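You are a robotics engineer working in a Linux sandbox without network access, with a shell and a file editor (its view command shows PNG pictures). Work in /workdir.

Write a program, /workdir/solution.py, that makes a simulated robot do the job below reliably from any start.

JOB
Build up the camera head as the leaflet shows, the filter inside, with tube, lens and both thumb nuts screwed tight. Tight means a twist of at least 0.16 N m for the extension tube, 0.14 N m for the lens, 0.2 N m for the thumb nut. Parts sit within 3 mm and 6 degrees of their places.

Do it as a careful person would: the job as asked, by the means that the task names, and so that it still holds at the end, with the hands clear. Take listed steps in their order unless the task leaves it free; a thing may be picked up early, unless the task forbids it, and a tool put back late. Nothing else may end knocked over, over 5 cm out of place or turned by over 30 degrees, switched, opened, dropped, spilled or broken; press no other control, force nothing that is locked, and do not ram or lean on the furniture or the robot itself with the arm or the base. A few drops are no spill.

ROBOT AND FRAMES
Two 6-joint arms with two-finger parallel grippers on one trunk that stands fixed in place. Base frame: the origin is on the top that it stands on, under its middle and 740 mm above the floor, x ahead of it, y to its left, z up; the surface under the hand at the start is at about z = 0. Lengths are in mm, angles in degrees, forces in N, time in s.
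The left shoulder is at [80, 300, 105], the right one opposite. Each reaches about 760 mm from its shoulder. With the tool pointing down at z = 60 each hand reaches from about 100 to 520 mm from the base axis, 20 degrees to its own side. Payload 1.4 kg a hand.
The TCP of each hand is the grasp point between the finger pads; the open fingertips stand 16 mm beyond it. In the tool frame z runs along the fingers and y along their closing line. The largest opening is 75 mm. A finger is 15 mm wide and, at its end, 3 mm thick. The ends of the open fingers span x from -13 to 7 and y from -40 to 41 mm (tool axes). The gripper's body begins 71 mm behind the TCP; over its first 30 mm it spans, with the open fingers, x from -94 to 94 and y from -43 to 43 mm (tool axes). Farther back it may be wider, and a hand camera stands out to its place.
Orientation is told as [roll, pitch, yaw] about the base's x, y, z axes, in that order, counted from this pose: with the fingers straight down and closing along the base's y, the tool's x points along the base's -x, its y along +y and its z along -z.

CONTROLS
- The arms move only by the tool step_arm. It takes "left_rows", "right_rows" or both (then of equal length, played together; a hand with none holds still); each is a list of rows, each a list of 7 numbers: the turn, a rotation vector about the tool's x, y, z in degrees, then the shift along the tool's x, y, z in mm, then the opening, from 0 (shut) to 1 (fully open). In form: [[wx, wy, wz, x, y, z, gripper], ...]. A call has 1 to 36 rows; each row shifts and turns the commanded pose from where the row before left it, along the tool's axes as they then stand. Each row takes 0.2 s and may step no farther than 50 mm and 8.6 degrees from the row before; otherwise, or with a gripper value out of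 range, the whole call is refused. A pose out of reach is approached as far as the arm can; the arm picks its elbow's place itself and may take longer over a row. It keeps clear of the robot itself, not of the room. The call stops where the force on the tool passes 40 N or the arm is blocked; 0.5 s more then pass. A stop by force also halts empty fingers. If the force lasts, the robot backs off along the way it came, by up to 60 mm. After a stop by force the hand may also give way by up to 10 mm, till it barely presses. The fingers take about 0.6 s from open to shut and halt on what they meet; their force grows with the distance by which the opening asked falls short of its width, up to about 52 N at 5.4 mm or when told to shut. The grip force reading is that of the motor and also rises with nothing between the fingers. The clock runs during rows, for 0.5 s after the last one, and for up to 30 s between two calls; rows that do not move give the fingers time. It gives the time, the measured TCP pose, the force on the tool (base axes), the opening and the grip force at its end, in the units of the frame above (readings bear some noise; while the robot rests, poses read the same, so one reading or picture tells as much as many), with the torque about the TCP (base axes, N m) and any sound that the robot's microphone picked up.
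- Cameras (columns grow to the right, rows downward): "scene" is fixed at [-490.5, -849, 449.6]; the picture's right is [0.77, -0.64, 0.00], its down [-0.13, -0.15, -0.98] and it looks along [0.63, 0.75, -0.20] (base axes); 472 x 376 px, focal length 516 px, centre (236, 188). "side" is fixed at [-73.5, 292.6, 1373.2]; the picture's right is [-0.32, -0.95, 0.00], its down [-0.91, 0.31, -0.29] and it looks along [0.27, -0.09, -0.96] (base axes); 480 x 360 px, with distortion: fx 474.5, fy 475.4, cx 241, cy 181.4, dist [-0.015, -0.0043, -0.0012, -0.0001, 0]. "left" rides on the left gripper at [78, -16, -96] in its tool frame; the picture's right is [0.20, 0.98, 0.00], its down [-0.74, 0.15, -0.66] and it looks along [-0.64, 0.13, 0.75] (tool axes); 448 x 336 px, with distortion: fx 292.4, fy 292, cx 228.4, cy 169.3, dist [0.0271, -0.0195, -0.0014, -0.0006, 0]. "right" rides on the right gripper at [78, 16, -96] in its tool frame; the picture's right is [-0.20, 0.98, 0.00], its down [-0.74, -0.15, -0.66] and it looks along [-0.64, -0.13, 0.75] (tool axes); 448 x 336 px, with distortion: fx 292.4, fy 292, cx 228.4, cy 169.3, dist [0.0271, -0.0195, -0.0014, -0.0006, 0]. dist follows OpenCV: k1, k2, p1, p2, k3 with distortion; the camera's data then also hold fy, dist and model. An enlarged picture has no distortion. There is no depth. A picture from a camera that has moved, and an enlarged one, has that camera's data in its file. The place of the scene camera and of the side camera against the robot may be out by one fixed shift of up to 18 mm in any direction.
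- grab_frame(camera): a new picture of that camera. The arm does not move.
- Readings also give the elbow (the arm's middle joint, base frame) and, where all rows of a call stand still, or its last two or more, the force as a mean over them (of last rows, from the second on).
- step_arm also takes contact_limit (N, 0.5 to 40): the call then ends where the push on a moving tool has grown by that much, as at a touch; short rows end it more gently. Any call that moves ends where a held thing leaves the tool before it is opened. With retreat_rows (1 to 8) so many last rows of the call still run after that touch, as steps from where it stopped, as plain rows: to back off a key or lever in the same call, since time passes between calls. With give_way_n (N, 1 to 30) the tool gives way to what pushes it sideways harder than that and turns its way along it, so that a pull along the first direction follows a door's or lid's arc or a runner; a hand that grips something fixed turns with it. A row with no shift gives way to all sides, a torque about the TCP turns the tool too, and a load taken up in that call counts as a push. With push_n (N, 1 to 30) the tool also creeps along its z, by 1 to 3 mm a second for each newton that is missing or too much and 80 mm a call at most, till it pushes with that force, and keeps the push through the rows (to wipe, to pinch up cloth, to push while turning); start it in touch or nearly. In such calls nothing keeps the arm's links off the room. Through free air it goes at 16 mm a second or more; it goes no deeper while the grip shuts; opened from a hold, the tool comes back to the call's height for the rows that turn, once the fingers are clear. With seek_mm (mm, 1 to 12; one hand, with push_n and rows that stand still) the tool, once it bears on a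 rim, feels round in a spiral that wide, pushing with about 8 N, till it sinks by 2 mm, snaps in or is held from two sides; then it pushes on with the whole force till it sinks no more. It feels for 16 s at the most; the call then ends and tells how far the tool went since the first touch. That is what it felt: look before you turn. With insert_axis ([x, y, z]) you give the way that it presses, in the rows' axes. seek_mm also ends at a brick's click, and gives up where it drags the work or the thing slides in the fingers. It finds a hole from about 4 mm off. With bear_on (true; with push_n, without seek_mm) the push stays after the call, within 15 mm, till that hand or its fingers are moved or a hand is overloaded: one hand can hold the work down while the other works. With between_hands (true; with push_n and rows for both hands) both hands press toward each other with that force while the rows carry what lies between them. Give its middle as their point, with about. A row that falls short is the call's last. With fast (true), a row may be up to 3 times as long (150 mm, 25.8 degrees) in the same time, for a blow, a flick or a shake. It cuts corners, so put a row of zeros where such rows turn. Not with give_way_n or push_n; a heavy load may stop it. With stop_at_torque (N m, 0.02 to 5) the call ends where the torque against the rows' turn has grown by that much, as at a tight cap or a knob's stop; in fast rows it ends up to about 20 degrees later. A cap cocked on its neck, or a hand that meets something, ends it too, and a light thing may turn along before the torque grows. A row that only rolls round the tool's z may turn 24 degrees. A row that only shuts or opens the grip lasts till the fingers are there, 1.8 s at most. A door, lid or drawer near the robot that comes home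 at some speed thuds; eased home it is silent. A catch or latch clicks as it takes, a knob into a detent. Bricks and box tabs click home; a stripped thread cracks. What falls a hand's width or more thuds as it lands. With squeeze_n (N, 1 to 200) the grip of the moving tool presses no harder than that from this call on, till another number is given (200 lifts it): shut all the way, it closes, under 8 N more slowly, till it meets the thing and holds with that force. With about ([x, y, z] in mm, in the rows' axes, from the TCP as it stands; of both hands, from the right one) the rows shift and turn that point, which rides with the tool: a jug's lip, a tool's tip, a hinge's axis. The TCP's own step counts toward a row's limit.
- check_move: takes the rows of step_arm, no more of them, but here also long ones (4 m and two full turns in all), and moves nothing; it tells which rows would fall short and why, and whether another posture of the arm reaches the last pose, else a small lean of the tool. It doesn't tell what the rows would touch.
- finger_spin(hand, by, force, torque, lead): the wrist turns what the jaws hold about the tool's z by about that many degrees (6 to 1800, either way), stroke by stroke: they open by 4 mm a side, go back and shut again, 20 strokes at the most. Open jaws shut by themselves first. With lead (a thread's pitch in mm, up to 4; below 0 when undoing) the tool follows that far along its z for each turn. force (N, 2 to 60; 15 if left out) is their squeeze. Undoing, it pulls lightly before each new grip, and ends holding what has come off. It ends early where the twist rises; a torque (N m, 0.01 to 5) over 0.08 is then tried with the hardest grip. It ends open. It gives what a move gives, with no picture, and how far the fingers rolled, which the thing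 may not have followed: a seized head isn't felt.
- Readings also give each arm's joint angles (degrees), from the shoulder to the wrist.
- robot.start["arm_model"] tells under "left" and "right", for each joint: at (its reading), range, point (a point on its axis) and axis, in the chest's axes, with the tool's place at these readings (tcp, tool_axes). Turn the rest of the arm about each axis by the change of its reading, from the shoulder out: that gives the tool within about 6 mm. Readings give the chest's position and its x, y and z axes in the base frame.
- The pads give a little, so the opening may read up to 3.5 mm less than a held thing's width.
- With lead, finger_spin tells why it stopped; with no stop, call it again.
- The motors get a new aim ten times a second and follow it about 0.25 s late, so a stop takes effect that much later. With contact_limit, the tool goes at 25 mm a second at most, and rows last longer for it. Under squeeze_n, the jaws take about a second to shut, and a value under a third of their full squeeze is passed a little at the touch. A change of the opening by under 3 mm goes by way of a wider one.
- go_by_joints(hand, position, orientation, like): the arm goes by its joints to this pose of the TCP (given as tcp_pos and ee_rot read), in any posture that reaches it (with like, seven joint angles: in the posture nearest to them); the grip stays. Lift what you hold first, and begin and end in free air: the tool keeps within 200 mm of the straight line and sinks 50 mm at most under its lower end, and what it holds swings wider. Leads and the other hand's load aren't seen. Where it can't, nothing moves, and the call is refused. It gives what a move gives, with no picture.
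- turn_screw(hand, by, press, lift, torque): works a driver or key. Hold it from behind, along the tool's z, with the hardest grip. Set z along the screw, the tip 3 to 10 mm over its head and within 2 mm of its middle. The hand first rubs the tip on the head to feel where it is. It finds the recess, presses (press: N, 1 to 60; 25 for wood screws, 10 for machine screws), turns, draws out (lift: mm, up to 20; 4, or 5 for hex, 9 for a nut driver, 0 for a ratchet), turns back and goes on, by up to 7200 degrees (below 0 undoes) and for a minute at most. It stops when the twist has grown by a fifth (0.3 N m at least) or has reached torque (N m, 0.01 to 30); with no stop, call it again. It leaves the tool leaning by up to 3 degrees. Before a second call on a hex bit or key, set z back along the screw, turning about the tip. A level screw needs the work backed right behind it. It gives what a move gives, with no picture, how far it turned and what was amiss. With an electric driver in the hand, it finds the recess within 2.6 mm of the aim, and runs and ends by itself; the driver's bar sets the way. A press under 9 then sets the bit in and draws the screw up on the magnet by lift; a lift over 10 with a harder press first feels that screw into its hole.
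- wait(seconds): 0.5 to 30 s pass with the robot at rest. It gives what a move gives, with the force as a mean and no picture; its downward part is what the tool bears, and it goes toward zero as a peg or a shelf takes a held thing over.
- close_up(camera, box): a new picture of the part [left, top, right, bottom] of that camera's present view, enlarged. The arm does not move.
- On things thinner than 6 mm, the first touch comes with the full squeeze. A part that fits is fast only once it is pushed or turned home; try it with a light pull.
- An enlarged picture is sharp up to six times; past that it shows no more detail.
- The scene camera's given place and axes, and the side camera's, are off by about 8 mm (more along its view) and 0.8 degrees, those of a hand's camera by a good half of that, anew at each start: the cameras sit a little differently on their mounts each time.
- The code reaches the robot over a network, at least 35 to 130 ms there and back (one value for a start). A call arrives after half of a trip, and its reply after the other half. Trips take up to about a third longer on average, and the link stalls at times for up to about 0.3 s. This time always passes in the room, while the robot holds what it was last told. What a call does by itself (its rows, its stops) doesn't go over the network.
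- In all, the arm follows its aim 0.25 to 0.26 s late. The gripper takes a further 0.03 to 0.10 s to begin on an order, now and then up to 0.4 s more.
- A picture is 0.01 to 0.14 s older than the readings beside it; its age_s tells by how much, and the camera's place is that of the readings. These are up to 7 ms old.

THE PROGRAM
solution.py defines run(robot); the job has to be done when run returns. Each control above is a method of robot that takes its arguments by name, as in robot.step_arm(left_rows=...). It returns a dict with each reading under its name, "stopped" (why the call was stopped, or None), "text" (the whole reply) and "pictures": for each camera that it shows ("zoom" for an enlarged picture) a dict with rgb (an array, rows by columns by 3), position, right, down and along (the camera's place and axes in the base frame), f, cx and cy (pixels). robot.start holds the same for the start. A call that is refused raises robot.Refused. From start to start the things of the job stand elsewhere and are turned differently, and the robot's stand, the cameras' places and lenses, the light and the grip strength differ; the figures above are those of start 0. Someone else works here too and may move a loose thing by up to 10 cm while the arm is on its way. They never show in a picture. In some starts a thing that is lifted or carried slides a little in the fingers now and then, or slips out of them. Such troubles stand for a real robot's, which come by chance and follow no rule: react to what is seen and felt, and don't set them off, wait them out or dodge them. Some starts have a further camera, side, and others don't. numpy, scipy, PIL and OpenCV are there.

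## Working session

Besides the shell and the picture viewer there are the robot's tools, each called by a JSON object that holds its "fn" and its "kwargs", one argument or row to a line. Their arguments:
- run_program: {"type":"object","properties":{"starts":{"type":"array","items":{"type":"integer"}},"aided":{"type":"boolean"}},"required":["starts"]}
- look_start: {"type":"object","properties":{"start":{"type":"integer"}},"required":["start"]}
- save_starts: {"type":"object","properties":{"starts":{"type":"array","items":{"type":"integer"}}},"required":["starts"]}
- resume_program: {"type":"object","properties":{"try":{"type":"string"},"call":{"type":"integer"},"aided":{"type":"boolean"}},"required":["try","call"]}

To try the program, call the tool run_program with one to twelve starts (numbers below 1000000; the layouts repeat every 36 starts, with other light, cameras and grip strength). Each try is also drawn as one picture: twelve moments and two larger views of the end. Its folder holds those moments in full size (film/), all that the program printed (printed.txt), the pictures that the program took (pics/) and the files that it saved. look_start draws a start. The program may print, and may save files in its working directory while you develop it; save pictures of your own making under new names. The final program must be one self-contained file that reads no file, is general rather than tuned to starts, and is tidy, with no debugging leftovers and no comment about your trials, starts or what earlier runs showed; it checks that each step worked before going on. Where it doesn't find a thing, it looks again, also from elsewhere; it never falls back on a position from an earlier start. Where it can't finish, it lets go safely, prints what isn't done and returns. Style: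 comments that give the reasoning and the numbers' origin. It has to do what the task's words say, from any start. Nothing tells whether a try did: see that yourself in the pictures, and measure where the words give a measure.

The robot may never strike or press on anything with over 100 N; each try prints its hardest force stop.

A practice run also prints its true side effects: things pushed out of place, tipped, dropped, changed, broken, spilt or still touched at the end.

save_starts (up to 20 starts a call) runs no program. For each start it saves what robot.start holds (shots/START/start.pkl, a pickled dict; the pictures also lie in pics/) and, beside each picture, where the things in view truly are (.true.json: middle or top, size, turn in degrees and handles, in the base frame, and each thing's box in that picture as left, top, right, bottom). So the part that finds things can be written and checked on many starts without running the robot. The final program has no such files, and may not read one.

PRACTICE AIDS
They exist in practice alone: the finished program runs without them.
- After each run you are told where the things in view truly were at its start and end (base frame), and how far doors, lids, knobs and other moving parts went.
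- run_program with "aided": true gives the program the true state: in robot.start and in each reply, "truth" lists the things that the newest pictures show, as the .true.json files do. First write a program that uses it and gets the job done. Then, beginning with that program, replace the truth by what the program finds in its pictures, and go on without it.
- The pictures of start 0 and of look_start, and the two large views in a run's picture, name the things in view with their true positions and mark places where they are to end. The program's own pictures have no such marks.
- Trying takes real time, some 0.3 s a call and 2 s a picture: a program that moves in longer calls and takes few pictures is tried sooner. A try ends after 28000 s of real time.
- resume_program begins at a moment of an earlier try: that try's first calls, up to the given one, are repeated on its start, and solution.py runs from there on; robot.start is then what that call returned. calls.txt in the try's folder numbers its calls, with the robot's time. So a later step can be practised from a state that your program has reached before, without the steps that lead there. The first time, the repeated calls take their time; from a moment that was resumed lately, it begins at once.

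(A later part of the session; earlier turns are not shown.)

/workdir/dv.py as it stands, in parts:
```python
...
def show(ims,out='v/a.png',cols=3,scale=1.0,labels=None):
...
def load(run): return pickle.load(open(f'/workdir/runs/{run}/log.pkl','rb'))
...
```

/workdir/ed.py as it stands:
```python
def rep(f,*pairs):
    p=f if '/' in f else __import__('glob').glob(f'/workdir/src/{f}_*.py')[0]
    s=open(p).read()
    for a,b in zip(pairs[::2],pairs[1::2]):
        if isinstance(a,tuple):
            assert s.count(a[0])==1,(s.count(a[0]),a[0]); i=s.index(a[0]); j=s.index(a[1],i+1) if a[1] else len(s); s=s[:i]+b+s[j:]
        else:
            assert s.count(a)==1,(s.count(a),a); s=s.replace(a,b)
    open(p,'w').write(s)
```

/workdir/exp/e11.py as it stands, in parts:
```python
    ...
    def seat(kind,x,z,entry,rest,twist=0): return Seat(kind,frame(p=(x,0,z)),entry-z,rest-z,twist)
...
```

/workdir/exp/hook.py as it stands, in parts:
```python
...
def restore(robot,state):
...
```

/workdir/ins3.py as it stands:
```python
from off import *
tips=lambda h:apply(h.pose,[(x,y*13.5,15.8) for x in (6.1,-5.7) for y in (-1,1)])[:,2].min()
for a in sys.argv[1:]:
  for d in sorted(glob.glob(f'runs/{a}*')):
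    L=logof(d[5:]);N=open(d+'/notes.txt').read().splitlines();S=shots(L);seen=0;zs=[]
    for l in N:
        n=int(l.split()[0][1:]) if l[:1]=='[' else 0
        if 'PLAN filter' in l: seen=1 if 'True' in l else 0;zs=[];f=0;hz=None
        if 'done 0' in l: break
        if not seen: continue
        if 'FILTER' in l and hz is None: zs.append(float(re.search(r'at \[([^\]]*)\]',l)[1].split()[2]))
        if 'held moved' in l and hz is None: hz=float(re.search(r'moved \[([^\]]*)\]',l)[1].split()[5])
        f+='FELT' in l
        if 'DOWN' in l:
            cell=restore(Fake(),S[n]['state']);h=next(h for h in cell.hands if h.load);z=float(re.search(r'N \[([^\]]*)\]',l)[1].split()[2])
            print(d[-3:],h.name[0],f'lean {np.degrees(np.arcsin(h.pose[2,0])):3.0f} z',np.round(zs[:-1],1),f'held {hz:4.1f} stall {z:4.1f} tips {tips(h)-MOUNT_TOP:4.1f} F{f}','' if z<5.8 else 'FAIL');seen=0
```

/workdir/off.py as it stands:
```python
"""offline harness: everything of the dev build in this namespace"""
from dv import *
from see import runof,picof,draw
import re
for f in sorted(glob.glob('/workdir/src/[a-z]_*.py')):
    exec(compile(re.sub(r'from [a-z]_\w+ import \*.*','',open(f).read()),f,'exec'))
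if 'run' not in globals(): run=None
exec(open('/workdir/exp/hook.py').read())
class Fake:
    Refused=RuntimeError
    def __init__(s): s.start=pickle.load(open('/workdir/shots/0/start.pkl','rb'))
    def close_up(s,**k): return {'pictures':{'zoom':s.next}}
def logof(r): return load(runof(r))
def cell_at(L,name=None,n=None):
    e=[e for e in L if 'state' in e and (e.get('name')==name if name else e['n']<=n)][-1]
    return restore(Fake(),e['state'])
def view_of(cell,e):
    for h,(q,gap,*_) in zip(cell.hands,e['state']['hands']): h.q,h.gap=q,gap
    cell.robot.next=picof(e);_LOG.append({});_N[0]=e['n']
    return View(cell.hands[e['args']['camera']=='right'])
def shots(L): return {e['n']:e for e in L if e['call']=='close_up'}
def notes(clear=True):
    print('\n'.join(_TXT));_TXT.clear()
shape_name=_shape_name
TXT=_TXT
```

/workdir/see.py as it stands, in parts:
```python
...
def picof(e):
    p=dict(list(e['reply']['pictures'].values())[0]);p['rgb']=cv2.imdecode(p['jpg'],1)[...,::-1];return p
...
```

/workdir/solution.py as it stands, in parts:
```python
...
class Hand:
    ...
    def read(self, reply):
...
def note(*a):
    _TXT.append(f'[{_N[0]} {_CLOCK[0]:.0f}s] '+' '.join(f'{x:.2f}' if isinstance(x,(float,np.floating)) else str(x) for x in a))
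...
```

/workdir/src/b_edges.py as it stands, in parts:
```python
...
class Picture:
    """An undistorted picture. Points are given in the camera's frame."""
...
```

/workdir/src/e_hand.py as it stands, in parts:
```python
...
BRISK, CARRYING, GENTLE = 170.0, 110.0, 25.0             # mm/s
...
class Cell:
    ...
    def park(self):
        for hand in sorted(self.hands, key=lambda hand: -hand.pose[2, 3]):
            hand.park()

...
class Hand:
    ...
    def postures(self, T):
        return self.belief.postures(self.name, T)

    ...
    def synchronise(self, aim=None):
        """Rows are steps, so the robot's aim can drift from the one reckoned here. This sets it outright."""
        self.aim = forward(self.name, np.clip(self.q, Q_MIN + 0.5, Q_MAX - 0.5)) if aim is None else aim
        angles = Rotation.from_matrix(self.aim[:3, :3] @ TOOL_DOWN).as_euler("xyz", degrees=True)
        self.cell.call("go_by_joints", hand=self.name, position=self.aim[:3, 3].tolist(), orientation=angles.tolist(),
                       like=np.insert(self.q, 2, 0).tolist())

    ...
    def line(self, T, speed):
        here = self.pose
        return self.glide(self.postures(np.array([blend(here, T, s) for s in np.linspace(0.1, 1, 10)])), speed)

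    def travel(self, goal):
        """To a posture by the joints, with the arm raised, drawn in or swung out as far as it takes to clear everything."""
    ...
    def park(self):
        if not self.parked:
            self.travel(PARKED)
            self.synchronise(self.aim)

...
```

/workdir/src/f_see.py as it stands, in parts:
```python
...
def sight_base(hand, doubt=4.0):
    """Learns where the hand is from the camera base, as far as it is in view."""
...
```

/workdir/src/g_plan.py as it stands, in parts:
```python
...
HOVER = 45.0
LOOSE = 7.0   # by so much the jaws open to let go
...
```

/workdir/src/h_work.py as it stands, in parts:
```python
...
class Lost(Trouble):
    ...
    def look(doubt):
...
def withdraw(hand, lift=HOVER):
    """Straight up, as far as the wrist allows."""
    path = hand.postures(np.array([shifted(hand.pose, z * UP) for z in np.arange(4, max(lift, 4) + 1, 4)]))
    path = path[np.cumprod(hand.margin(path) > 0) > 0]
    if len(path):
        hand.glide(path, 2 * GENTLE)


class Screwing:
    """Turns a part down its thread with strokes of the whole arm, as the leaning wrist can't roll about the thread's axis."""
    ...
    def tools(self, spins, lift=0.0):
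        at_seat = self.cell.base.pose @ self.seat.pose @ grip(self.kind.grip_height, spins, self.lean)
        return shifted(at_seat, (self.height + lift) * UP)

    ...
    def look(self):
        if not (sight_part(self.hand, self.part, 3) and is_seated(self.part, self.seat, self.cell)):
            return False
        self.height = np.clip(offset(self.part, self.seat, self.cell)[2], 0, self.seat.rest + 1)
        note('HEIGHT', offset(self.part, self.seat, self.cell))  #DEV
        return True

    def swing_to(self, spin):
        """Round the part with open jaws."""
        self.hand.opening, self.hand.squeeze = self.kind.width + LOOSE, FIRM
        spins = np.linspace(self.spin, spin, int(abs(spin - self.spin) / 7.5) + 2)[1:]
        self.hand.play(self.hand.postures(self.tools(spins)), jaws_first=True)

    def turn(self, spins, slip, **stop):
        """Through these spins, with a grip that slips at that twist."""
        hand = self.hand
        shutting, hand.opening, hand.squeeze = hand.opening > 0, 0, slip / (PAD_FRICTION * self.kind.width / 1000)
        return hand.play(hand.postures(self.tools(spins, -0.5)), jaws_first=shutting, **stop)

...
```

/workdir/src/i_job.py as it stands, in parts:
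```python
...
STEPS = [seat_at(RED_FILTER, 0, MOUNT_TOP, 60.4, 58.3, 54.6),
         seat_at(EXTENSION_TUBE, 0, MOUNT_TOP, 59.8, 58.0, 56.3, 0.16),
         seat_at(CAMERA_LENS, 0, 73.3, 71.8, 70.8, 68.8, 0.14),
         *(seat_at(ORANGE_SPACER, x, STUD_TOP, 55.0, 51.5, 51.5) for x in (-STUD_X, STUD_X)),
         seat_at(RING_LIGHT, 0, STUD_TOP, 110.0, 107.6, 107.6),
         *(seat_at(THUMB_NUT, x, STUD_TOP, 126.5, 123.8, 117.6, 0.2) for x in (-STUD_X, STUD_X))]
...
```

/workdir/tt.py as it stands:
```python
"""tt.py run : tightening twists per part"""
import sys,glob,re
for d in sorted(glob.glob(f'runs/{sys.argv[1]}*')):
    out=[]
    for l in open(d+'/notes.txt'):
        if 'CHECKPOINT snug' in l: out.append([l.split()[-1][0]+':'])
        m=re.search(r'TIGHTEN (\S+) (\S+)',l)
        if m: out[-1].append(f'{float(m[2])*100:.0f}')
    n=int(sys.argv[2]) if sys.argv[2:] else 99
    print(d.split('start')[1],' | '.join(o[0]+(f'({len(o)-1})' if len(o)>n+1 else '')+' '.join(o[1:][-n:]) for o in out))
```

```bash
cd /workdir; grep -E "done [127]" runs/028_start227/notes.txt; cat > exp/e15.py <<'E'
def run(robot):
    L=_pickle.load(open('/workdir/runs/028_start227/log.pkl','rb'))
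    clock=robot.start['clock'];n=min((e for e in L if 'reply' in e and 'clock' in e['reply']),key=lambda e:abs(e['reply']['clock']-clock))['n']
    e=min((e for e in L if e['call']=='checkpoint' and 'done' in e['name']),key=lambda e:abs(e['n']-n));print(e['name'])
    cell=restore(robot,e['state']);cell.unmapped.clear()
    for h in cell.hands: h.synchronise()
    for i in {'done 1':[1],'done 2':[2],'done 7':[6,7]}[e['name']]:
        cell.park();seat=STEPS[i];part=next(t for t in cell.things if t.on_base is not None and np.allclose(t.on_base,seat.pose));part.on_base=None
        s=Screwing(cell,part,seat);hand=s.hand;hand.opening=s.kind.width+LOOSE
        hand.travel(hand.postures(s.tools(s.middle,HOVER)));sight_base(hand);s.look()
        hand.line(s.tools(s.middle),2*GENTLE);sight_base(hand);s.look()
        for rep in range(2):
            s.swing_to(max(s.middle-35,s.spins[-1]));out=[]
            for spin in np.arange(s.spin+2.5,min(s.middle+35,s.spins[0]),2.5):
                out.append(round(-100*s.turn(np.array([spin]),0.65)[hand.name+'_torque'][2]))
            print(s.kind.name,out)
        s.swing_to(s.middle);withdraw(hand)
E
python3 build.py exp/e15.py
```

```text
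[246 503s] CHECKPOINT done 1
[315 690s] CHECKPOINT done 2
[616 1494s] CHECKPOINT done 7
2061 lines
```

{"fn": "resume_program", "kwargs": {
  "try": "028_start227",
  "call": 616
}}

```text
start 227: the program ran to its end; ended at 1666 s after 137 calls; force stops 0; side effects: none; picture: runs/029_start227/film.png
truly, at the start (base frame, mm): red filter middle [460.0, 414.0, 5.0], turned 70.0 degrees; ring light middle [419.0, -45.0, 8.0], turned -159.0 degrees; spacer middle [263.0, 368.0, 28.0], turned -168.0 degrees; spacer middle [287.0, 287.0, 28.0], turned -162.0 degrees; extension tube middle [208.0, 239.0, 9.0], turned -176.0 degrees; lens middle [469.0, 358.0, 19.0], turned -154.0 degrees; thumb nut middle [499.0, 241.0, 8.0], turned 13.0 degrees; thumb nut middle [305.0, 57.0, 8.0], turned -48.0 degrees; optics board middle [370.0, 470.0, 11.0], turned -90.0 degrees; leaflet middle [662.0, 295.0, 133.0], turned -83.0 degrees; light rest middle [371.0, 30.0, 6.0], turned -97.0 degrees
truly, at the end (base frame, mm): red filter middle [370.0, 250.0, 59.0], turned 60.0 degrees; ring light middle [370.0, 250.0, 116.0], turned -90.0 degrees; spacer middle [370.0, 306.0, 80.0], turned -83.0 degrees; spacer middle [371.0, 194.0, 80.0], turned -117.0 degrees; extension tube middle [370.0, 250.0, 65.0], turned -107.0 degrees; lens middle [370.0, 250.0, 88.0], turned -164.0 degrees; thumb nut middle [370.0, 194.0, 126.0], turned 164.0 degrees; thumb nut middle [370.0, 306.0, 126.0], turned 117.0 degrees; optics board middle [370.0, 470.0, 11.0], turned -90.0 degrees; leaflet middle [662.0, 295.0, 133.0], turned -83.0 degrees; light rest middle [371.0, 30.0, 6.0], turned -97.0 degrees
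done 7
thumb nut [29, 43, 39, 37, 36, 33, 35, 29, 29, 23, 22, 19, 17, 16, 15, 15, 15, 14, 12, 13, 8, 10, 10, 10, 4, 8, 9, 11]
thumb nut [7, 6, 13, 8, 12, 7, 12, 3, 9, 8, 10, 8, 9, 8, 9, 7, 10, 9, 10, 8, 8, 9, 8, 6, 12, 8, 10, 3]
thumb nut [26, 42, 34, 34, 31, 28, 29, 18, 23, 18, 20, 17, 12, 11, 14, 13, 12, 12, 9, 10, 8, 9, 10, 8, 6, 10, 2]
thumb nut [7, 2, 10, 7, 7, 10, 9, 9, 10, 10, 10, 3, 7, 9, 8, 6, 11, 4, 10, 10, 8, 6, 10, 9, 8, 7, 9, 7]
[137 1666s] end real 197.07 cpu 4.49
```

{"fn": "resume_program", "kwargs": {
  "try": "028_start227",
  "call": 315
}}

```text
start 227: the program ran to its end; ended at 776 s after 68 calls; force stops 0; side effects: none; picture: runs/030_start227/film.png
truly, at the start (base frame, mm): red filter middle [460.0, 414.0, 5.0], turned 70.0 degrees; ring light middle [419.0, -45.0, 8.0], turned -159.0 degrees; spacer middle [263.0, 368.0, 28.0], turned -168.0 degrees; spacer middle [287.0, 287.0, 28.0], turned -162.0 degrees; extension tube middle [208.0, 239.0, 9.0], turned -176.0 degrees; lens middle [469.0, 358.0, 19.0], turned -154.0 degrees; thumb nut middle [499.0, 241.0, 8.0], turned 13.0 degrees; thumb nut middle [305.0, 57.0, 8.0], turned -48.0 degrees; optics board middle [370.0, 470.0, 11.0], turned -90.0 degrees; leaflet middle [662.0, 295.0, 133.0], turned -83.0 degrees; light rest middle [371.0, 30.0, 6.0], turned -97.0 degrees
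truly, at the end (base frame, mm): red filter middle [370.0, 250.0, 59.0], turned 60.0 degrees; ring light middle [419.0, -45.0, 8.0], turned -159.0 degrees; spacer middle [263.0, 368.0, 28.0], turned -168.0 degrees; spacer middle [287.0, 287.0, 28.0], turned -162.0 degrees; extension tube middle [370.0, 250.0, 65.0], turned -107.0 degrees; lens middle [370.0, 250.0, 88.0], turned -31.0 degrees; thumb nut middle [499.0, 241.0, 8.0], turned 13.0 degrees; thumb nut middle [305.0, 57.0, 8.0], turned -48.0 degrees; light rest middle [371.0, 30.0, 6.0], turned -97.0 degrees; optics board middle [370.0, 470.0, 11.0], turned -90.0 degrees; leaflet middle [662.0, 295.0, 133.0], turned -83.0 degrees
done 2
lens [22, 31, 30, 26, 31, 23, 27, 19, 18, 14, 10, 9, 8, 7, 8, 9, 8, 8, 8, 7, 5, 10, 7, 12, 8, 8, 6]
lens [5, 10, 11, 6, 7, 3, 10, 11, 5, 7, 11, 6, 9, 7, 12, 5, 10, 6, 9, 10, 5, 8, 11, 7, 4, 10, 10]
[68 776s] end real 105.13 cpu 3.11
```

{"fn": "resume_program", "kwargs": {
  "try": "028_start227",
  "call": 246
}}

```text
start 227: the program ran to its end; ended at 585 s after 59 calls; force stops 0; side effects: none; picture: runs/031_start227/film.png
truly, at the start (base frame, mm): red filter middle [460.0, 414.0, 5.0], turned 70.0 degrees; ring light middle [419.0, -45.0, 8.0], turned -159.0 degrees; spacer middle [263.0, 368.0, 28.0], turned -168.0 degrees; spacer middle [287.0, 287.0, 28.0], turned -162.0 degrees; extension tube middle [208.0, 239.0, 9.0], turned -176.0 degrees; lens middle [469.0, 358.0, 19.0], turned -154.0 degrees; thumb nut middle [499.0, 241.0, 8.0], turned 13.0 degrees; thumb nut middle [305.0, 57.0, 8.0], turned -48.0 degrees; optics board middle [370.0, 470.0, 11.0], turned -90.0 degrees; leaflet middle [662.0, 295.0, 133.0], turned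 -83.0 degrees; light rest middle [371.0, 30.0, 6.0], turned -97.0 degrees
truly, at the end (base frame, mm): red filter middle [370.0, 250.0, 59.0], turned 60.0 degrees; ring light middle [419.0, -45.0, 8.0], turned -159.0 degrees; spacer middle [263.0, 368.0, 28.0], turned -168.0 degrees; spacer middle [287.0, 287.0, 28.0], turned -162.0 degrees; extension tube middle [370.0, 250.0, 65.0], turned -3.0 degrees; lens middle [469.0, 358.0, 19.0], turned -154.0 degrees; thumb nut middle [499.0, 241.0, 8.0], turned 13.0 degrees; thumb nut middle [305.0, 57.0, 8.0], turned -48.0 degrees; optics board middle [370.0, 470.0, 11.0], turned -90.0 degrees; light rest middle [371.0, 30.0, 6.0], turned -97.0 degrees; leaflet middle [662.0, 295.0, 133.0], turned -83.0 degrees
done 1
extension tube [21, 16, 23, 30, 31, 34, 29, 20, 26, 25, 19, 13, 11, 8, 7, 11, 4, 7, 8, 7, 7, 7]
extension tube [10, 8, 8, 8, 6, -1, 15, 7, 4, 9, 4, 4, 9, 5, 12, 9, 5, 9, 8, 13, 9, 8]
[59 585s] end real 73.33 cpu 3.43
```

```bash
cd /workdir; cat > src/header.txt <<'E'
"""Builds up the camera head: filter, extension tube, lens, two spacers, ring light, two thumb nuts.

The parts fit with a few tenths of a mm of play, while the arms are read to some mm and degrees only.
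So all places are measured with the hand cameras, against the camera base, which is bolted down:

1. Both hands look over the bench, find the base and learn their own errors from it.
2. Each part is found by its colour and measured closely by its edges, however it lies.
3. For each step a hand and a grip are chosen that have room both at the part and at its seat.
   Where there is none, the part is first set down at a better place.
4. The part is seen again on the way down to it, in the fingers, over its seat and once it is let go.
5. A threaded part is run down to its shoulder, then turned till the twist that is read makes it tight.

When a check fails, the hands put back what they hold, the part is looked for, and the step begins anew.
"""
E
python3 - <<'E'
from ed import rep
rep('i','''    except Trouble as trouble:
        print(f"Stopped:''','''    except Exception as trouble:   # whatever went wrong, the hands still have to let go and get clear
        import traceback; note(traceback.format_exc())  #DEV
        print(f"Stopped:''')
E
python3 build.py; python3 - <<'E'
import ast,re,collections
s=open('/workdir/solution.py').read();t=ast.parse(s)
words=collections.Counter()
for n in ast.walk(t):
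    if isinstance(n,ast.Name) and isinstance(n.ctx,ast.Load): words[n.id]+=1
    if isinstance(n,ast.Attribute) and isinstance(n.ctx,ast.Load): words[n.attr]+=1
for n in ast.walk(t):
    if isinstance(n,(ast.FunctionDef,ast.ClassDef)) and not words[n.name] and n.name[:2]!='__': print('unused def',n.name)
    if isinstance(n,ast.Name) and isinstance(n.ctx,ast.Store) and not words[n.id] and n.id!='_': print('unused',n.id,n.lineno)
    if isinstance(n,ast.Attribute) and isinstance(n.ctx,ast.Store) and not words[n.attr]: print('unused attr',n.attr,n.lineno)
    if isinstance(n,ast.alias) and not words[n.asname or n.name]: print('unused import',n.name)
    if isinstance(n,ast.FunctionDef):
        loads={m.id for m in ast.walk(n) if isinstance(m,ast.Name) and isinstance(m.ctx,ast.Load)}
        for a in [a.arg for a in n.args.args]+[m.id for m in ast.walk(n) if isinstance(m,ast.Name) and isinstance(m.ctx,ast.Store)]:
            if a not in loads and a not in('_','self'): print('local unused',n.name,a)
import builtins
defined={n.id for n in ast.walk(t) if isinstance(n,ast.Name) and isinstance(n.ctx,ast.Store)}|{n.name for n in ast.walk(t) if isinstance(n,(ast.FunctionDef,ast.ClassDef,ast.ExceptHandler))}|{n.arg for n in ast.walk(t) if isinstance(n,ast.arg)}|{n.asname or n.name for n in ast.walk(t) if isinstance(n,ast.alias)}|set(dir(builtins))
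print('undefined',{n.id for n in ast.walk(t) if isinstance(n,ast.Name)}-defined)
print(max(map(len,s.splitlines())),sum(len(l)>130 for l in s.splitlines()))
E
head -32 solution.py | tail -18; python3 build.py exp/none.py
```

```text
1963 lines
undefined set()
132 1
from dataclasses import dataclass
from functools import cached_property, lru_cache
from itertools import product

import cv2
import numpy as np
from scipy.spatial import ConvexHull
from scipy.spatial.transform import Rotation

# ----------------------------------------------------------------------------
# Frames and kinematics. Poses are 4 x 4 matrices; mm and degrees throughout.
# ----------------------------------------------------------------------------
UP = np.array([0.0, 0.0, 1.0])
TOOL_DOWN = np.diag([-1.0, 1.0, -1.0])
MIRROR = {"left": -1.0, "right": 1.0}
# Link sizes as robot.start["arm_model"] gives them. The fixed third joint of
# the readings is left out, so a posture has six angles.
FOOT = {"left": np.array([60.0, 300.0, 105.0]), "right": np.array([60.0, -300.0, 105.0])}
2060 lines
```

{"fn": "run_program", "kwargs": {
  "starts": [219,229,231,233,234,235,236,246,248,249,250,251]
}}

```text
start 219: the program ran to its end; ended at 1612 s after 639 calls; force stops 0; side effects: none; picture: runs/032_start219/film.png
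truly, at the start (base frame, mm): red filter middle [256.0, 261.0, 5.0], turned 85.0 degrees; ring light middle [254.0, -67.0, 8.0], turned 0.0 degrees; spacer middle [434.0, 133.0, 28.0], turned -97.0 degrees; spacer middle [302.0, 72.0, 28.0], turned 104.0 degrees; extension tube middle [275.0, 8.0, 9.0], turned -65.0 degrees; lens middle [429.0, -72.0, 19.0], turned -118.0 degrees; thumb nut middle [295.0, -296.0, 8.0], turned 106.0 degrees; thumb nut middle [335.0, -178.0, 8.0], turned 172.0 degrees; optics board middle [370.0, 270.0, 11.0], turned -90.0 degrees; light rest middle [410.0, -170.0, 6.0], turned -90.0 degrees; leaflet middle [653.0, 66.0, 133.0], turned -81.0 degrees; box of nitrile gloves middle [690.0, 580.0, 33.0], turned -86.0 degrees
truly, at the end (base frame, mm): ring light middle [370.0, 50.0, 116.0], turned -90.0 degrees; spacer middle [370.0, 106.0, 80.0], turned -103.0 degrees; spacer middle [370.0, -6.0, 80.0], turned 165.0 degrees; extension tube middle [370.0, 50.0, 65.0], turned -144.0 degrees; lens middle [370.0, 50.0, 88.0], turned -81.0 degrees; thumb nut middle [370.0, 106.0, 125.0], turned -156.0 degrees; thumb nut middle [370.0, -6.0, 125.0], turned -116.0 degrees; optics board middle [370.0, 270.0, 11.0], turned -90.0 degrees; light rest middle [410.0, -170.0, 6.0], turned -90.0 degrees
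[639 1612s] end real 1783.36 cpu 132.00

start 229: the program ran to its end; ended at 1569 s after 612 calls; force stops 0; side effects: none; picture: runs/032_start229/film.png
truly, at the start (base frame, mm): red filter middle [368.0, 76.0, 5.0], turned 81.0 degrees; ring light middle [252.0, -320.0, 17.0], turned -164.0 degrees; spacer middle [317.0, 92.0, 28.0], turned 136.0 degrees; spacer middle [256.0, 78.0, 28.0], turned 76.0 degrees; extension tube middle [224.0, -89.0, 9.0], turned -176.0 degrees; lens middle [169.0, 92.0, 19.0], turned 72.0 degrees; thumb nut middle [424.0, -98.0, 8.0], turned -118.0 degrees; thumb nut middle [281.0, 32.0, 8.0], turned -43.0 degrees; optics board middle [320.0, 220.0, 11.0], turned -90.0 degrees; light rest middle [295.0, -269.0, 6.0], turned -107.0 degrees; leaflet middle [606.0, -107.0, 133.0], turned -98.0 degrees; box of nitrile gloves middle [640.0, 530.0, 33.0], turned -86.0 degrees
truly, at the end (base frame, mm): red filter middle [320.0, 0.0, 59.0], turned -122.0 degrees; ring light middle [320.0, 0.0, 116.0], turned 89.0 degrees; spacer middle [320.0, -56.0, 80.0], turned 168.0 degrees; spacer middle [320.0, 56.0, 80.0], turned 126.0 degrees; extension tube middle [320.0, 0.0, 65.0], turned -115.0 degrees; lens middle [320.0, 0.0, 88.0], turned 34.0 degrees; thumb nut middle [320.0, 56.0, 125.0], turned -124.0 degrees; thumb nut middle [320.0, -56.0, 125.0], turned -84.0 degrees; light rest middle [295.0, -269.0, 6.0], turned -107.0 degrees; optics board middle [320.0, 220.0, 11.0], turned -90.0 degrees
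[612 1569s] end real 1719.63 cpu 138.71

start 231: the program ran to its end; ended at 1630 s after 664 calls; force stops 0; side effects: none; picture: runs/032_start231/film.png
truly, at the start (base frame, mm): red filter middle [126.0, 207.0, 5.0], turned 6.0 degrees; ring light middle [315.0, 6.0, 11.0], turned 72.0 degrees; spacer middle [367.0, 186.0, 28.0], turned 42.0 degrees; spacer middle [190.0, 230.0, 28.0], turned 111.0 degrees; extension tube middle [213.0, 158.0, 9.0], turned 49.0 degrees; lens middle [114.0, 437.0, 19.0], turned -8.0 degrees; thumb nut middle [193.0, 13.0, 8.0], turned -152.0 degrees; thumb nut middle [440.0, -193.0, 8.0], turned -121.0 degrees; optics board middle [320.0, 320.0, 11.0], turned -90.0 degrees; light rest middle [360.0, -120.0, 6.0], turned -90.0 degrees; leaflet middle [529.0, 123.0, 133.0], turned -89.0 degrees; box of nitrile gloves middle [640.0, 630.0, 33.0], turned -86.0 degrees
truly, at the end (base frame, mm): red filter middle [320.0, 100.0, 59.0], turned -80.0 degrees; ring light middle [320.0, 100.0, 116.0], turned 90.0 degrees; spacer middle [320.0, 44.0, 80.0], turned 89.0 degrees; spacer middle [320.0, 156.0, 80.0], turned 43.0 degrees; extension tube middle [320.0, 100.0, 65.0], turned -30.0 degrees; lens middle [320.0, 100.0, 88.0], turned 74.0 degrees; thumb nut middle [320.0, 44.0, 125.0], turned 111.0 degrees; thumb nut middle [320.0, 156.0, 125.0], turned -100.0 degrees; optics board middle [320.0, 320.0, 11.0], turned -90.0 degrees; light rest middle [360.0, -120.0, 6.0], turned -90.0 degrees; leaflet middle [529.0, 123.0, 133.0], turned -89.0 degrees
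[664 1630s] end real 1809.42 cpu 154.73

start 233: the program ran to its end; ended at 1717 s after 763 calls; force stops 0; side effects: none; picture: runs/032_start233/film.png
truly, at the start (base frame, mm): red filter middle [431.0, 589.0, 5.0], turned 9.0 degrees; ring light middle [384.0, 124.0, 16.0], turned 55.0 degrees; spacer middle [407.0, 509.0, 28.0], turned -127.0 degrees; spacer middle [274.0, 433.0, 34.0], turned 46.0 degrees; extension tube middle [203.0, 178.0, 9.0], turned -95.0 degrees; lens middle [305.0, 276.0, 19.0], turned 144.0 degrees; thumb nut middle [351.0, -136.0, 8.0], turned 178.0 degrees; thumb nut middle [286.0, 126.0, 8.0], turned -11.0 degrees; optics board middle [304.0, 430.0, 11.0], turned -85.0 degrees; light rest middle [357.0, 44.0, 6.0], turned -98.0 degrees
truly, at the end (base frame, mm): red filter middle [370.0, 200.0, 59.0], turned -67.0 degrees; ring light middle [370.0, 200.0, 116.0], turned 90.0 degrees; spacer middle [371.0, 256.0, 80.0], turned -167.0 degrees; spacer middle [370.0, 144.0, 80.0], turned 56.0 degrees; extension tube middle [370.0, 200.0, 65.0], turned -4.0 degrees; lens middle [370.0, 200.0, 88.0], turned 135.0 degrees; thumb nut middle [370.0, 256.0, 125.0], turned 159.0 degrees; thumb nut middle [370.0, 144.0, 125.0], turned 42.0 degrees; optics board middle [304.0, 430.0, 11.0], turned -85.0 degrees
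the filter does not go in; trying again
[763 1717s] end real 1881.17 cpu 159.54

start 234: the program ran to its end; ended at 1616 s after 676 calls; force stops 0; side effects: none; picture: runs/032_start234/film.png
truly, at the start (base frame, mm): red filter middle [484.0, 25.0, 5.0], turned 92.0 degrees; ring light middle [256.0, -102.0, 8.0], turned 150.0 degrees; spacer middle [228.0, 21.0, 28.0], turned 130.0 degrees; spacer middle [347.0, 305.0, 28.0], turned -19.0 degrees; extension tube middle [114.0, 21.0, 9.0], turned 146.0 degrees; lens middle [223.0, 146.0, 19.0], turned 24.0 degrees; thumb nut middle [418.0, -6.0, 8.0], turned 23.0 degrees; thumb nut middle [323.0, -264.0, 8.0], turned -135.0 degrees; light rest middle [410.0, -270.0, 6.0], turned -90.0 degrees; optics board middle [370.0, 170.0, 11.0], turned -90.0 degrees; leaflet middle [660.0, -123.0, 133.0], turned -96.0 degrees; box of nitrile gloves middle [690.0, 480.0, 33.0], turned -86.0 degrees
truly, at the end (base frame, mm): red filter middle [370.0, -50.0, 59.0], turned 102.0 degrees; ring light middle [370.0, -50.0, 116.0], turned -90.0 degrees; spacer middle [370.0, -106.0, 80.0], turned -168.0 degrees; spacer middle [371.0, 6.0, 80.0], turned -60.0 degrees; extension tube middle [370.0, -50.0, 65.0], turned 170.0 degrees; lens middle [370.0, -50.0, 88.0], turned -147.0 degrees; thumb nut middle [370.0, -106.0, 125.0], turned -12.0 degrees; thumb nut middle [370.0, 6.0, 125.0], turned -84.0 degrees; light rest middle [410.0, -270.0, 6.0], turned -90.0 degrees; optics board middle [370.0, 170.0, 11.0], turned -90.0 degrees
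[676 1616s] end real 1791.59 cpu 139.19

start 235: the program ran to its end; ended at 1552 s after 621 calls; force stops 0; side effects: none; picture: runs/032_start235/film.png
truly, at the start (base frame, mm): red filter middle [138.0, 124.0, 5.0], turned 98.0 degrees; ring light middle [296.0, -67.0, 8.0], turned 177.0 degrees; spacer middle [393.0, 65.0, 28.0], turned 11.0 degrees; spacer middle [287.0, 146.0, 28.0], turned 82.0 degrees; extension tube middle [388.0, 277.0, 9.0], turned 86.0 degrees; lens middle [158.0, -9.0, 19.0], turned -5.0 degrees; thumb nut middle [338.0, 129.0, 8.0], turned 88.0 degrees; thumb nut middle [141.0, 40.0, 8.0], turned 178.0 degrees; optics board middle [270.0, 270.0, 11.0], turned -90.0 degrees; light rest middle [310.0, -170.0, 6.0], turned -90.0 degrees; leaflet middle [550.0, 84.0, 133.0], turned -85.0 degrees; box of nitrile gloves middle [590.0, 580.0, 33.0], turned -86.0 degrees
truly, at the end (base frame, mm): red filter middle [270.0, 50.0, 59.0], turned -53.0 degrees; ring light middle [270.0, 50.0, 116.0], turned 90.0 degrees; spacer middle [270.0, -6.0, 80.0], turned 67.0 degrees; spacer middle [270.0, 106.0, 80.0], turned 153.0 degrees; extension tube middle [270.0, 50.0, 65.0], turned 96.0 degrees; lens middle [270.0, 50.0, 88.0], turned -35.0 degrees; thumb nut middle [270.0, 106.0, 125.0], turned 56.0 degrees; thumb nut middle [270.0, -6.0, 125.0], turned -157.0 degrees; optics board middle [270.0, 270.0, 11.0], turned -90.0 degrees; light rest middle [310.0, -170.0, 6.0], turned -90.0 degrees
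[621 1552s] end real 1759.34 cpu 137.95

start 236: the program ran to its end; ended at 1628 s after 653 calls; force stops 0; side effects: none; picture: runs/032_start236/film.png
truly, at the start (base frame, mm): red filter middle [134.0, 231.0, 5.0], turned 153.0 degrees; ring light middle [114.0, 149.0, 8.0], turned -15.0 degrees; spacer middle [209.0, 392.0, 28.0], turned 175.0 degrees; spacer middle [316.0, 559.0, 28.0], turned 156.0 degrees; extension tube middle [419.0, 445.0, 13.0], turned -36.0 degrees; lens middle [272.0, 248.0, 19.0], turned 69.0 degrees; thumb nut middle [319.0, 42.0, 8.0], turned -176.0 degrees; thumb nut middle [388.0, 99.0, 8.0], turned -21.0 degrees; optics board middle [344.0, 387.0, 11.0], turned -102.0 degrees; light rest middle [310.0, -70.0, 6.0], turned -90.0 degrees; leaflet middle [544.0, 51.0, 133.0], turned -88.0 degrees; box of nitrile gloves middle [590.0, 680.0, 33.0], turned -86.0 degrees
truly, at the end (base frame, mm): red filter middle [270.0, 150.0, 59.0], turned 126.0 degrees; ring light middle [270.0, 150.0, 116.0], turned 90.0 degrees; spacer middle [270.0, 94.0, 80.0], turned 64.0 degrees; spacer middle [271.0, 206.0, 80.0], turned 119.0 degrees; extension tube middle [270.0, 150.0, 65.0], turned -112.0 degrees; lens middle [270.0, 150.0, 88.0], turned 174.0 degrees; thumb nut middle [270.0, 94.0, 125.0], turned 14.0 degrees; thumb nut middle [270.0, 206.0, 125.0], turned -102.0 degrees; optics board middle [344.0, 387.0, 11.0], turned -102.0 degrees
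the filter is not where it was; trying again
[653 1628s] end real 1781.16 cpu 150.88

start 246: the program ran to its end; ended at 1516 s after 619 calls; force stops 0; side effects: none; picture: runs/032_start246/film.png
truly, at the start (base frame, mm): red filter middle [412.0, 453.0, 5.0], turned -9.0 degrees; ring light middle [187.0, 31.0, 10.0], turned 146.0 degrees; spacer middle [296.0, 78.0, 28.0], turned 175.0 degrees; spacer middle [494.0, 103.0, 28.0], turned 141.0 degrees; extension tube middle [540.0, 163.0, 9.0], turned 119.0 degrees; lens middle [242.0, 383.0, 19.0], turned 40.0 degrees; thumb nut middle [381.0, 51.0, 8.0], turned 116.0 degrees; thumb nut middle [2.0, 97.0, 8.0], turned -165.0 degrees; optics board middle [523.0, 283.0, 11.0], turned -135.0 degrees; leaflet middle [593.0, -49.0, 133.0], turned -143.0 degrees; light rest middle [234.0, -10.0, 6.0], turned -96.0 degrees
truly, at the end (base frame, mm): red filter middle [368.0, 127.0, 59.0], turned -61.0 degrees; ring light middle [368.0, 127.0, 116.0], turned 45.0 degrees; spacer middle [328.0, 88.0, 80.0], turned -147.0 degrees; spacer middle [408.0, 167.0, 80.0], turned -161.0 degrees; extension tube middle [368.0, 127.0, 65.0], turned -127.0 degrees; lens middle [368.0, 127.0, 88.0], turned -6.0 degrees; thumb nut middle [328.0, 88.0, 125.0], turned 78.0 degrees; thumb nut middle [407.0, 167.0, 125.0], turned 118.0 degrees
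[619 1516s] end real 1688.71 cpu 135.87

start 248: the program ran to its end; ended at 1551 s after 632 calls; force stops 0; side effects: none; picture: runs/032_start248/film.png
truly, at the start (base frame, mm): red filter middle [357.0, -10.0, 11.0], turned -45.0 degrees; ring light middle [230.0, -132.0, 8.0], turned 138.0 degrees; spacer middle [135.0, 185.0, 28.0], turned 148.0 degrees; spacer middle [440.0, -142.0, 28.0], turned -26.0 degrees; extension tube middle [379.0, 84.0, 13.0], turned 155.0 degrees; lens middle [432.0, -9.0, 19.0], turned 105.0 degrees; thumb nut middle [194.0, -206.0, 8.0], turned 167.0 degrees; thumb nut middle [352.0, -280.0, 8.0], turned -112.0 degrees; optics board middle [328.0, 165.0, 11.0], turned -54.0 degrees; light rest middle [316.0, -166.0, 6.0], turned -69.0 degrees; leaflet middle [580.0, -29.0, 133.0], turned -86.0 degrees; box of nitrile gloves middle [640.0, 530.0, 33.0], turned -86.0 degrees
truly, at the end (base frame, mm): red filter middle [320.0, 0.0, 59.0], turned -134.0 degrees; ring light middle [320.0, 0.0, 116.0], turned 90.0 degrees; spacer middle [320.0, 56.0, 80.0], turned -117.0 degrees; spacer middle [320.0, -56.0, 80.0], turned 22.0 degrees; extension tube middle [320.0, 0.0, 65.0], turned 176.0 degrees; lens middle [320.0, 0.0, 88.0], turned 126.0 degrees; thumb nut middle [320.0, -56.0, 125.0], turned 71.0 degrees; thumb nut middle [320.0, 56.0, 125.0], turned -111.0 degrees; optics board middle [328.0, 165.0, 11.0], turned -54.0 degrees; light rest middle [316.0, -166.0, 6.0], turned -69.0 degrees
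[632 1551s] end real 1708.59 cpu 136.38

start 249: the program ran to its end; ended at 1575 s after 626 calls; force stops 0; side effects: none; picture: runs/032_start249/film.png
truly, at the start (base frame, mm): red filter middle [277.0, 186.0, 11.0], turned -94.0 degrees; ring light middle [342.0, -498.0, 15.0], turned 85.0 degrees; spacer middle [452.0, -81.0, 28.0], turned 41.0 degrees; spacer middle [262.0, -52.0, 28.0], turned -2.0 degrees; extension tube middle [327.0, -65.0, 9.0], turned -179.0 degrees; lens middle [535.0, 180.0, 19.0], turned 15.0 degrees; thumb nut middle [156.0, -107.0, 8.0], turned 15.0 degrees; thumb nut middle [443.0, -172.0, 8.0], turned -109.0 degrees; light rest middle [332.0, -394.0, 6.0], turned -78.0 degrees; optics board middle [330.0, 114.0, 11.0], turned -90.0 degrees; leaflet middle [644.0, -121.0, 133.0], turned -82.0 degrees; box of nitrile gloves middle [690.0, 380.0, 33.0], turned -86.0 degrees
truly, at the end (base frame, mm): red filter middle [370.0, -150.0, 59.0], turned -103.0 degrees; ring light middle [370.0, -150.0, 116.0], turned -90.0 degrees; spacer middle [370.0, -206.0, 80.0], turned -31.0 degrees; spacer middle [370.0, -94.0, 80.0], turned 69.0 degrees; extension tube middle [370.0, -150.0, 65.0], turned 12.0 degrees; lens middle [370.0, -150.0, 88.0], turned -44.0 degrees; thumb nut middle [370.0, -94.0, 125.0], turned 47.0 degrees; thumb nut middle [370.0, -206.0, 125.0], turned 68.0 degrees; light rest middle [332.0, -394.0, 6.0], turned -78.0 degrees; optics board middle [330.0, 114.0, 11.0], turned -90.0 degrees
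[626 1575s] end real 1774.84 cpu 151.81

start 250: the program ran to its end; ended at 1607 s after 650 calls; force stops 0; side effects: none; picture: runs/032_start250/film.png
truly, at the start (base frame, mm): red filter middle [124.0, 138.0, 5.0], turned 81.0 degrees; ring light middle [463.0, -14.0, 8.0], turned -69.0 degrees; spacer middle [166.0, 67.0, 28.0], turned 18.0 degrees; spacer middle [497.0, 138.0, 28.0], turned 40.0 degrees; extension tube middle [277.0, -1.0, 9.0], turned -115.0 degrees; lens middle [494.0, 212.0, 19.0], turned -53.0 degrees; thumb nut middle [353.0, -160.0, 8.0], turned -40.0 degrees; thumb nut middle [167.0, -337.0, 8.0], turned 178.0 degrees; light rest middle [410.0, -270.0, 6.0], turned -90.0 degrees; optics board middle [370.0, 170.0, 11.0], turned -90.0 degrees; box of nitrile gloves middle [690.0, 480.0, 33.0], turned -86.0 degrees; leaflet middle [654.0, -3.0, 133.0], turned -89.0 degrees
truly, at the end (base frame, mm): red filter middle [370.0, -50.0, 59.0], turned -157.0 degrees; ring light middle [370.0, -50.0, 116.0], turned -90.0 degrees; spacer middle [370.0, -106.0, 80.0], turned 58.0 degrees; spacer middle [371.0, 6.0, 80.0], turned 71.0 degrees; extension tube middle [370.0, -50.0, 65.0], turned -35.0 degrees; lens middle [370.0, -50.0, 88.0], turned -14.0 degrees; thumb nut middle [370.0, -106.0, 125.0], turned 121.0 degrees; thumb nut middle [370.0, 6.0, 125.0], turned -2.0 degrees; light rest middle [410.0, -270.0, 6.0], turned -90.0 degrees; optics board middle [370.0, 170.0, 11.0], turned -90.0 degrees
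[650 1607s] end real 1793.35 cpu 130.26

start 251: the program ran to its end; ended at 1565 s after 662 calls; force stops 0; side effects: none; picture: runs/032_start251/film.png
truly, at the start (base frame, mm): red filter middle [240.0, 398.0, 5.0], turned 49.0 degrees; ring light middle [505.0, -66.0, 14.0], turned -105.0 degrees; spacer middle [525.0, 450.0, 28.0], turned -141.0 degrees; spacer middle [237.0, 202.0, 28.0], turned 85.0 degrees; extension tube middle [263.0, 311.0, 9.0], turned 177.0 degrees; lens middle [399.0, 333.0, 19.0], turned -71.0 degrees; thumb nut middle [490.0, 113.0, 8.0], turned -72.0 degrees; thumb nut middle [384.0, -125.0, 8.0], turned 156.0 degrees; optics board middle [370.0, 470.0, 11.0], turned -90.0 degrees; leaflet middle [656.0, 326.0, 133.0], turned -87.0 degrees; light rest middle [573.0, 20.0, 6.0], turned -118.0 degrees
truly, at the end (base frame, mm): ring light middle [370.0, 250.0, 116.0], turned -90.0 degrees; spacer middle [370.0, 306.0, 80.0], turned -119.0 degrees; spacer middle [370.0, 194.0, 80.0], turned 47.0 degrees; extension tube middle [370.0, 250.0, 65.0], turned 48.0 degrees; lens middle [370.0, 250.0, 88.0], turned -61.0 degrees; thumb nut middle [370.0, 306.0, 125.0], turned -107.0 degrees; thumb nut middle [370.0, 194.0, 125.0], turned 153.0 degrees; optics board middle [370.0, 470.0, 11.0], turned -90.0 degrees
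the thumb nut is not where it was; trying again
[662 1565s] end real 1737.60 cpu 129.66
```

```bash
cd /workdir; cat > t56.py <<'E'
from off import *
ims=[]
for r in sys.argv[1:]:
    L=logof(r);S=shots(L);n=[e['n'] for e in L if e.get('name')=='done 1'][0];m=[e['n'] for e in L if e.get('name')=='offered lens'][0]
    k=[k for k in S if k<=n][-1];ims.append(Picture(picof(S[k])).rgb)
    k=[k for k in S if n<k<=m and S[k]['fits'] and S[k]['fits'][0][0]=='BASE'][0];ims.append(Picture(picof(S[k])).rgb)
show(ims,cols=4)
E
python3 t56.py 032_start219 032_start251; cat t43.py; python3 t43.py 028 032 | cut -c1-200 | head -30; ./sm 032_start233 | head -12; python3 ins3.py 028 032 | sed -E 's/z \[.*\]//; s/ +/ /g' | sort -k4 -n; python3 tt.py 032 4
```

```text
from dv import *
import collections,re
known=('clock','left_','right_','chest','stops so far','left joints allow','right joints allow')
for d in sorted(sum([glob.glob(f'/workdir/runs/{a}*') for a in sys.argv[1:]],[])):
    r=os.path.basename(d)
    try: L=load(r)
    except Exception as ex: continue
    c=collections.defaultdict(list)
    for e in L:
        if e['call'] in('step_arm','go_by_joints'):
            for line in e['reply']['text'].splitlines():
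                if not line.startswith(known) and 'torque grew' not in line: c[re.sub(r'-?[\d.]+','#',line)[:110]].append((e['n'],re.findall(r'[\d.]+',line)[-1:]))
    for k,v in c.items():
        if 'go_by' in k or 'joints' in k and len(v)>10: continue
        print(r,k,len(v),v[0][0],'-',v[-1][0],max([float(x[1][0]) for x in v if x[1] and x[1][0]!='.'],default=''))
028_start238 stopped in row # (right hand): the held thing left the tool; the commanded pose is now the measured one 2 140 - 183 8.0
028_start244 stopped in row # (left hand): the held thing left the tool; the commanded pose is now the measured one 3 277 - 469 8.0
028_start244 left hand out of reach, approached as far as the arm can: row # (row #: the arm would meet the robot's body; s 1 312 - 312 2.0
96 plans [left, 2.48, right, -9.1]
96 PLAN filter left True lean 0 [-43 42 70 66 93 108.] [26 15 98 65 91 -63.]
196 TROUBLE the filter does not go in
211 plans [left, 2.47, right, -9.1]
211 PLAN filter left True lean 0 [-43 42 70 66 93 107.] [11 9 106 63 91 102.]
240 PUT [-0.26 -0.66 -0.13] 0.44
243 plans [left, 2.97, right, 2.26]
243 PLAN extension tube left True lean 0 [35 -6 135 51 91 35.] [11 9 105 64 91 102.]
269 PUT [0.17 0.1 1.51] 0.09
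272 STROKES left 25 216 148.00
341 plans [left, 2.92, right, 2.38]
341 PLAN lens left True lean 5 [-8 -4 131 52 86 92.] [8 8 102 68 86 99.]
234 l lean -19 held -1.4 stall 4.6 tips 0.4 F0 
230 l lean -14 held 0.8 stall 1.9 tips 0.3 F0 
238 l lean -14 held -1.6 stall 5.2 tips 0.4 F0 
250 l lean -14 held -1.3 stall 4.4 tips 0.4 F0 
237 r lean -10 held -0.3 stall 3.6 tips 1.0 F1 
245 r lean -9 held -0.4 stall 4.0 tips 1.0 F0 
239 l lean -4 held 0.2 stall 2.6 tips 0.6 F0 
248 l lean -4 held 0.5 stall 2.5 tips 0.8 F0 
227 l lean 0 held -0.4 stall 3.5 tips 0.8 F0 
246 l lean 0 held -0.0 stall 3.3 tips 1.0 F0 
251 l lean 0 held 0.1 stall 3.1 tips 0.7 F0 
219 l lean 1 held 0.1 stall 3.6 tips 1.2 F0 
231 l lean 1 held -0.2 stall 3.2 tips 0.9 F0 
232 l lean 1 held 0.1 stall 2.6 tips 0.7 F0 
233 l lean 1 held -0.6 stall 4.2 tips 0.9 F0 
233 l lean 1 held -3.3 stall 6.0 tips 0.5 F14 FAIL
235 l lean 1 held -1.2 stall 4.9 tips 1.4 F1 
240 l lean 1 held -0.9 stall 4.6 tips 1.2 F0 
241 r lean 1 held -0.6 stall 4.2 tips 0.9 F0 
244 l lean 1 held -0.5 stall 4.4 tips 1.4 F0 
249 r lean 1 held -1.2 stall 4.2 tips 0.6 F0 
236 l lean 2 held -1.2 stall 4.9 tips 1.2 F0 
242 r lean 2 held -1.3 stall 4.7 tips 0.7 F0 
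229 l lean 5 held -0.2 stall 3.6 tips 0.5 F0 
243 r lean 5 held -0.7 stall 4.7 tips 1.3 F0 
219 t:(8)29 39 50 62 | l:(6)28 28 41 75 | n:(13)37 41 50 55 | n:(11)40 43 50 55
229 t:(9)35 38 68 73 | l:(11)25 28 50 64 | n:(11)32 48 46 52 | n:(11)41 42 52 48
231 t:(10)36 33 52 65 | l:(6)34 32 59 73 | n:(10)38 43 49 56 | n:(12)36 42 57 51
233 t:(11)28 10 50 64 | l:(12)27 32 39 66 | n:(10)34 38 47 51 | n:(13)42 50 46 60
234 t:(13)17 42 57 58 | l:(8)29 28 72 70 | n:(13)48 44 43 53 | n:(9)31 42 49 48
235 t:(8)33 30 59 69 | l:(6)31 29 44 41 | n:(12)33 47 36 49 | n:(12)42 44 56 60
236 t:(8)31 35 58 68 | l:(7)31 36 41 76 | n:(11)40 44 50 53 | n:(14)46 46 49 56
246 t:(8)35 41 60 70 | l:(8)29 37 57 73 | n:(11)38 40 49 51 | n:(12)45 45 48 53
248 t:(10)36 21 30 63 | l:(7)27 33 61 84 | n:(11)44 45 58 55 | n:(11)38 44 47 53
249 t:(7)32 29 63 78 | l:(7)30 36 55 59 | n:(13)46 43 49 62 | n:(13)39 44 51 59
250 t:(11)11 7 48 63 | l:(10)16 39 63 73 | n:(10)39 47 45 54 | n:(11)40 44 52 52
251 t:(7)35 34 49 50 | l:(10)19 29 59 79 | n:(12)42 42 49 53 | n:(10)34 42 47 49
```

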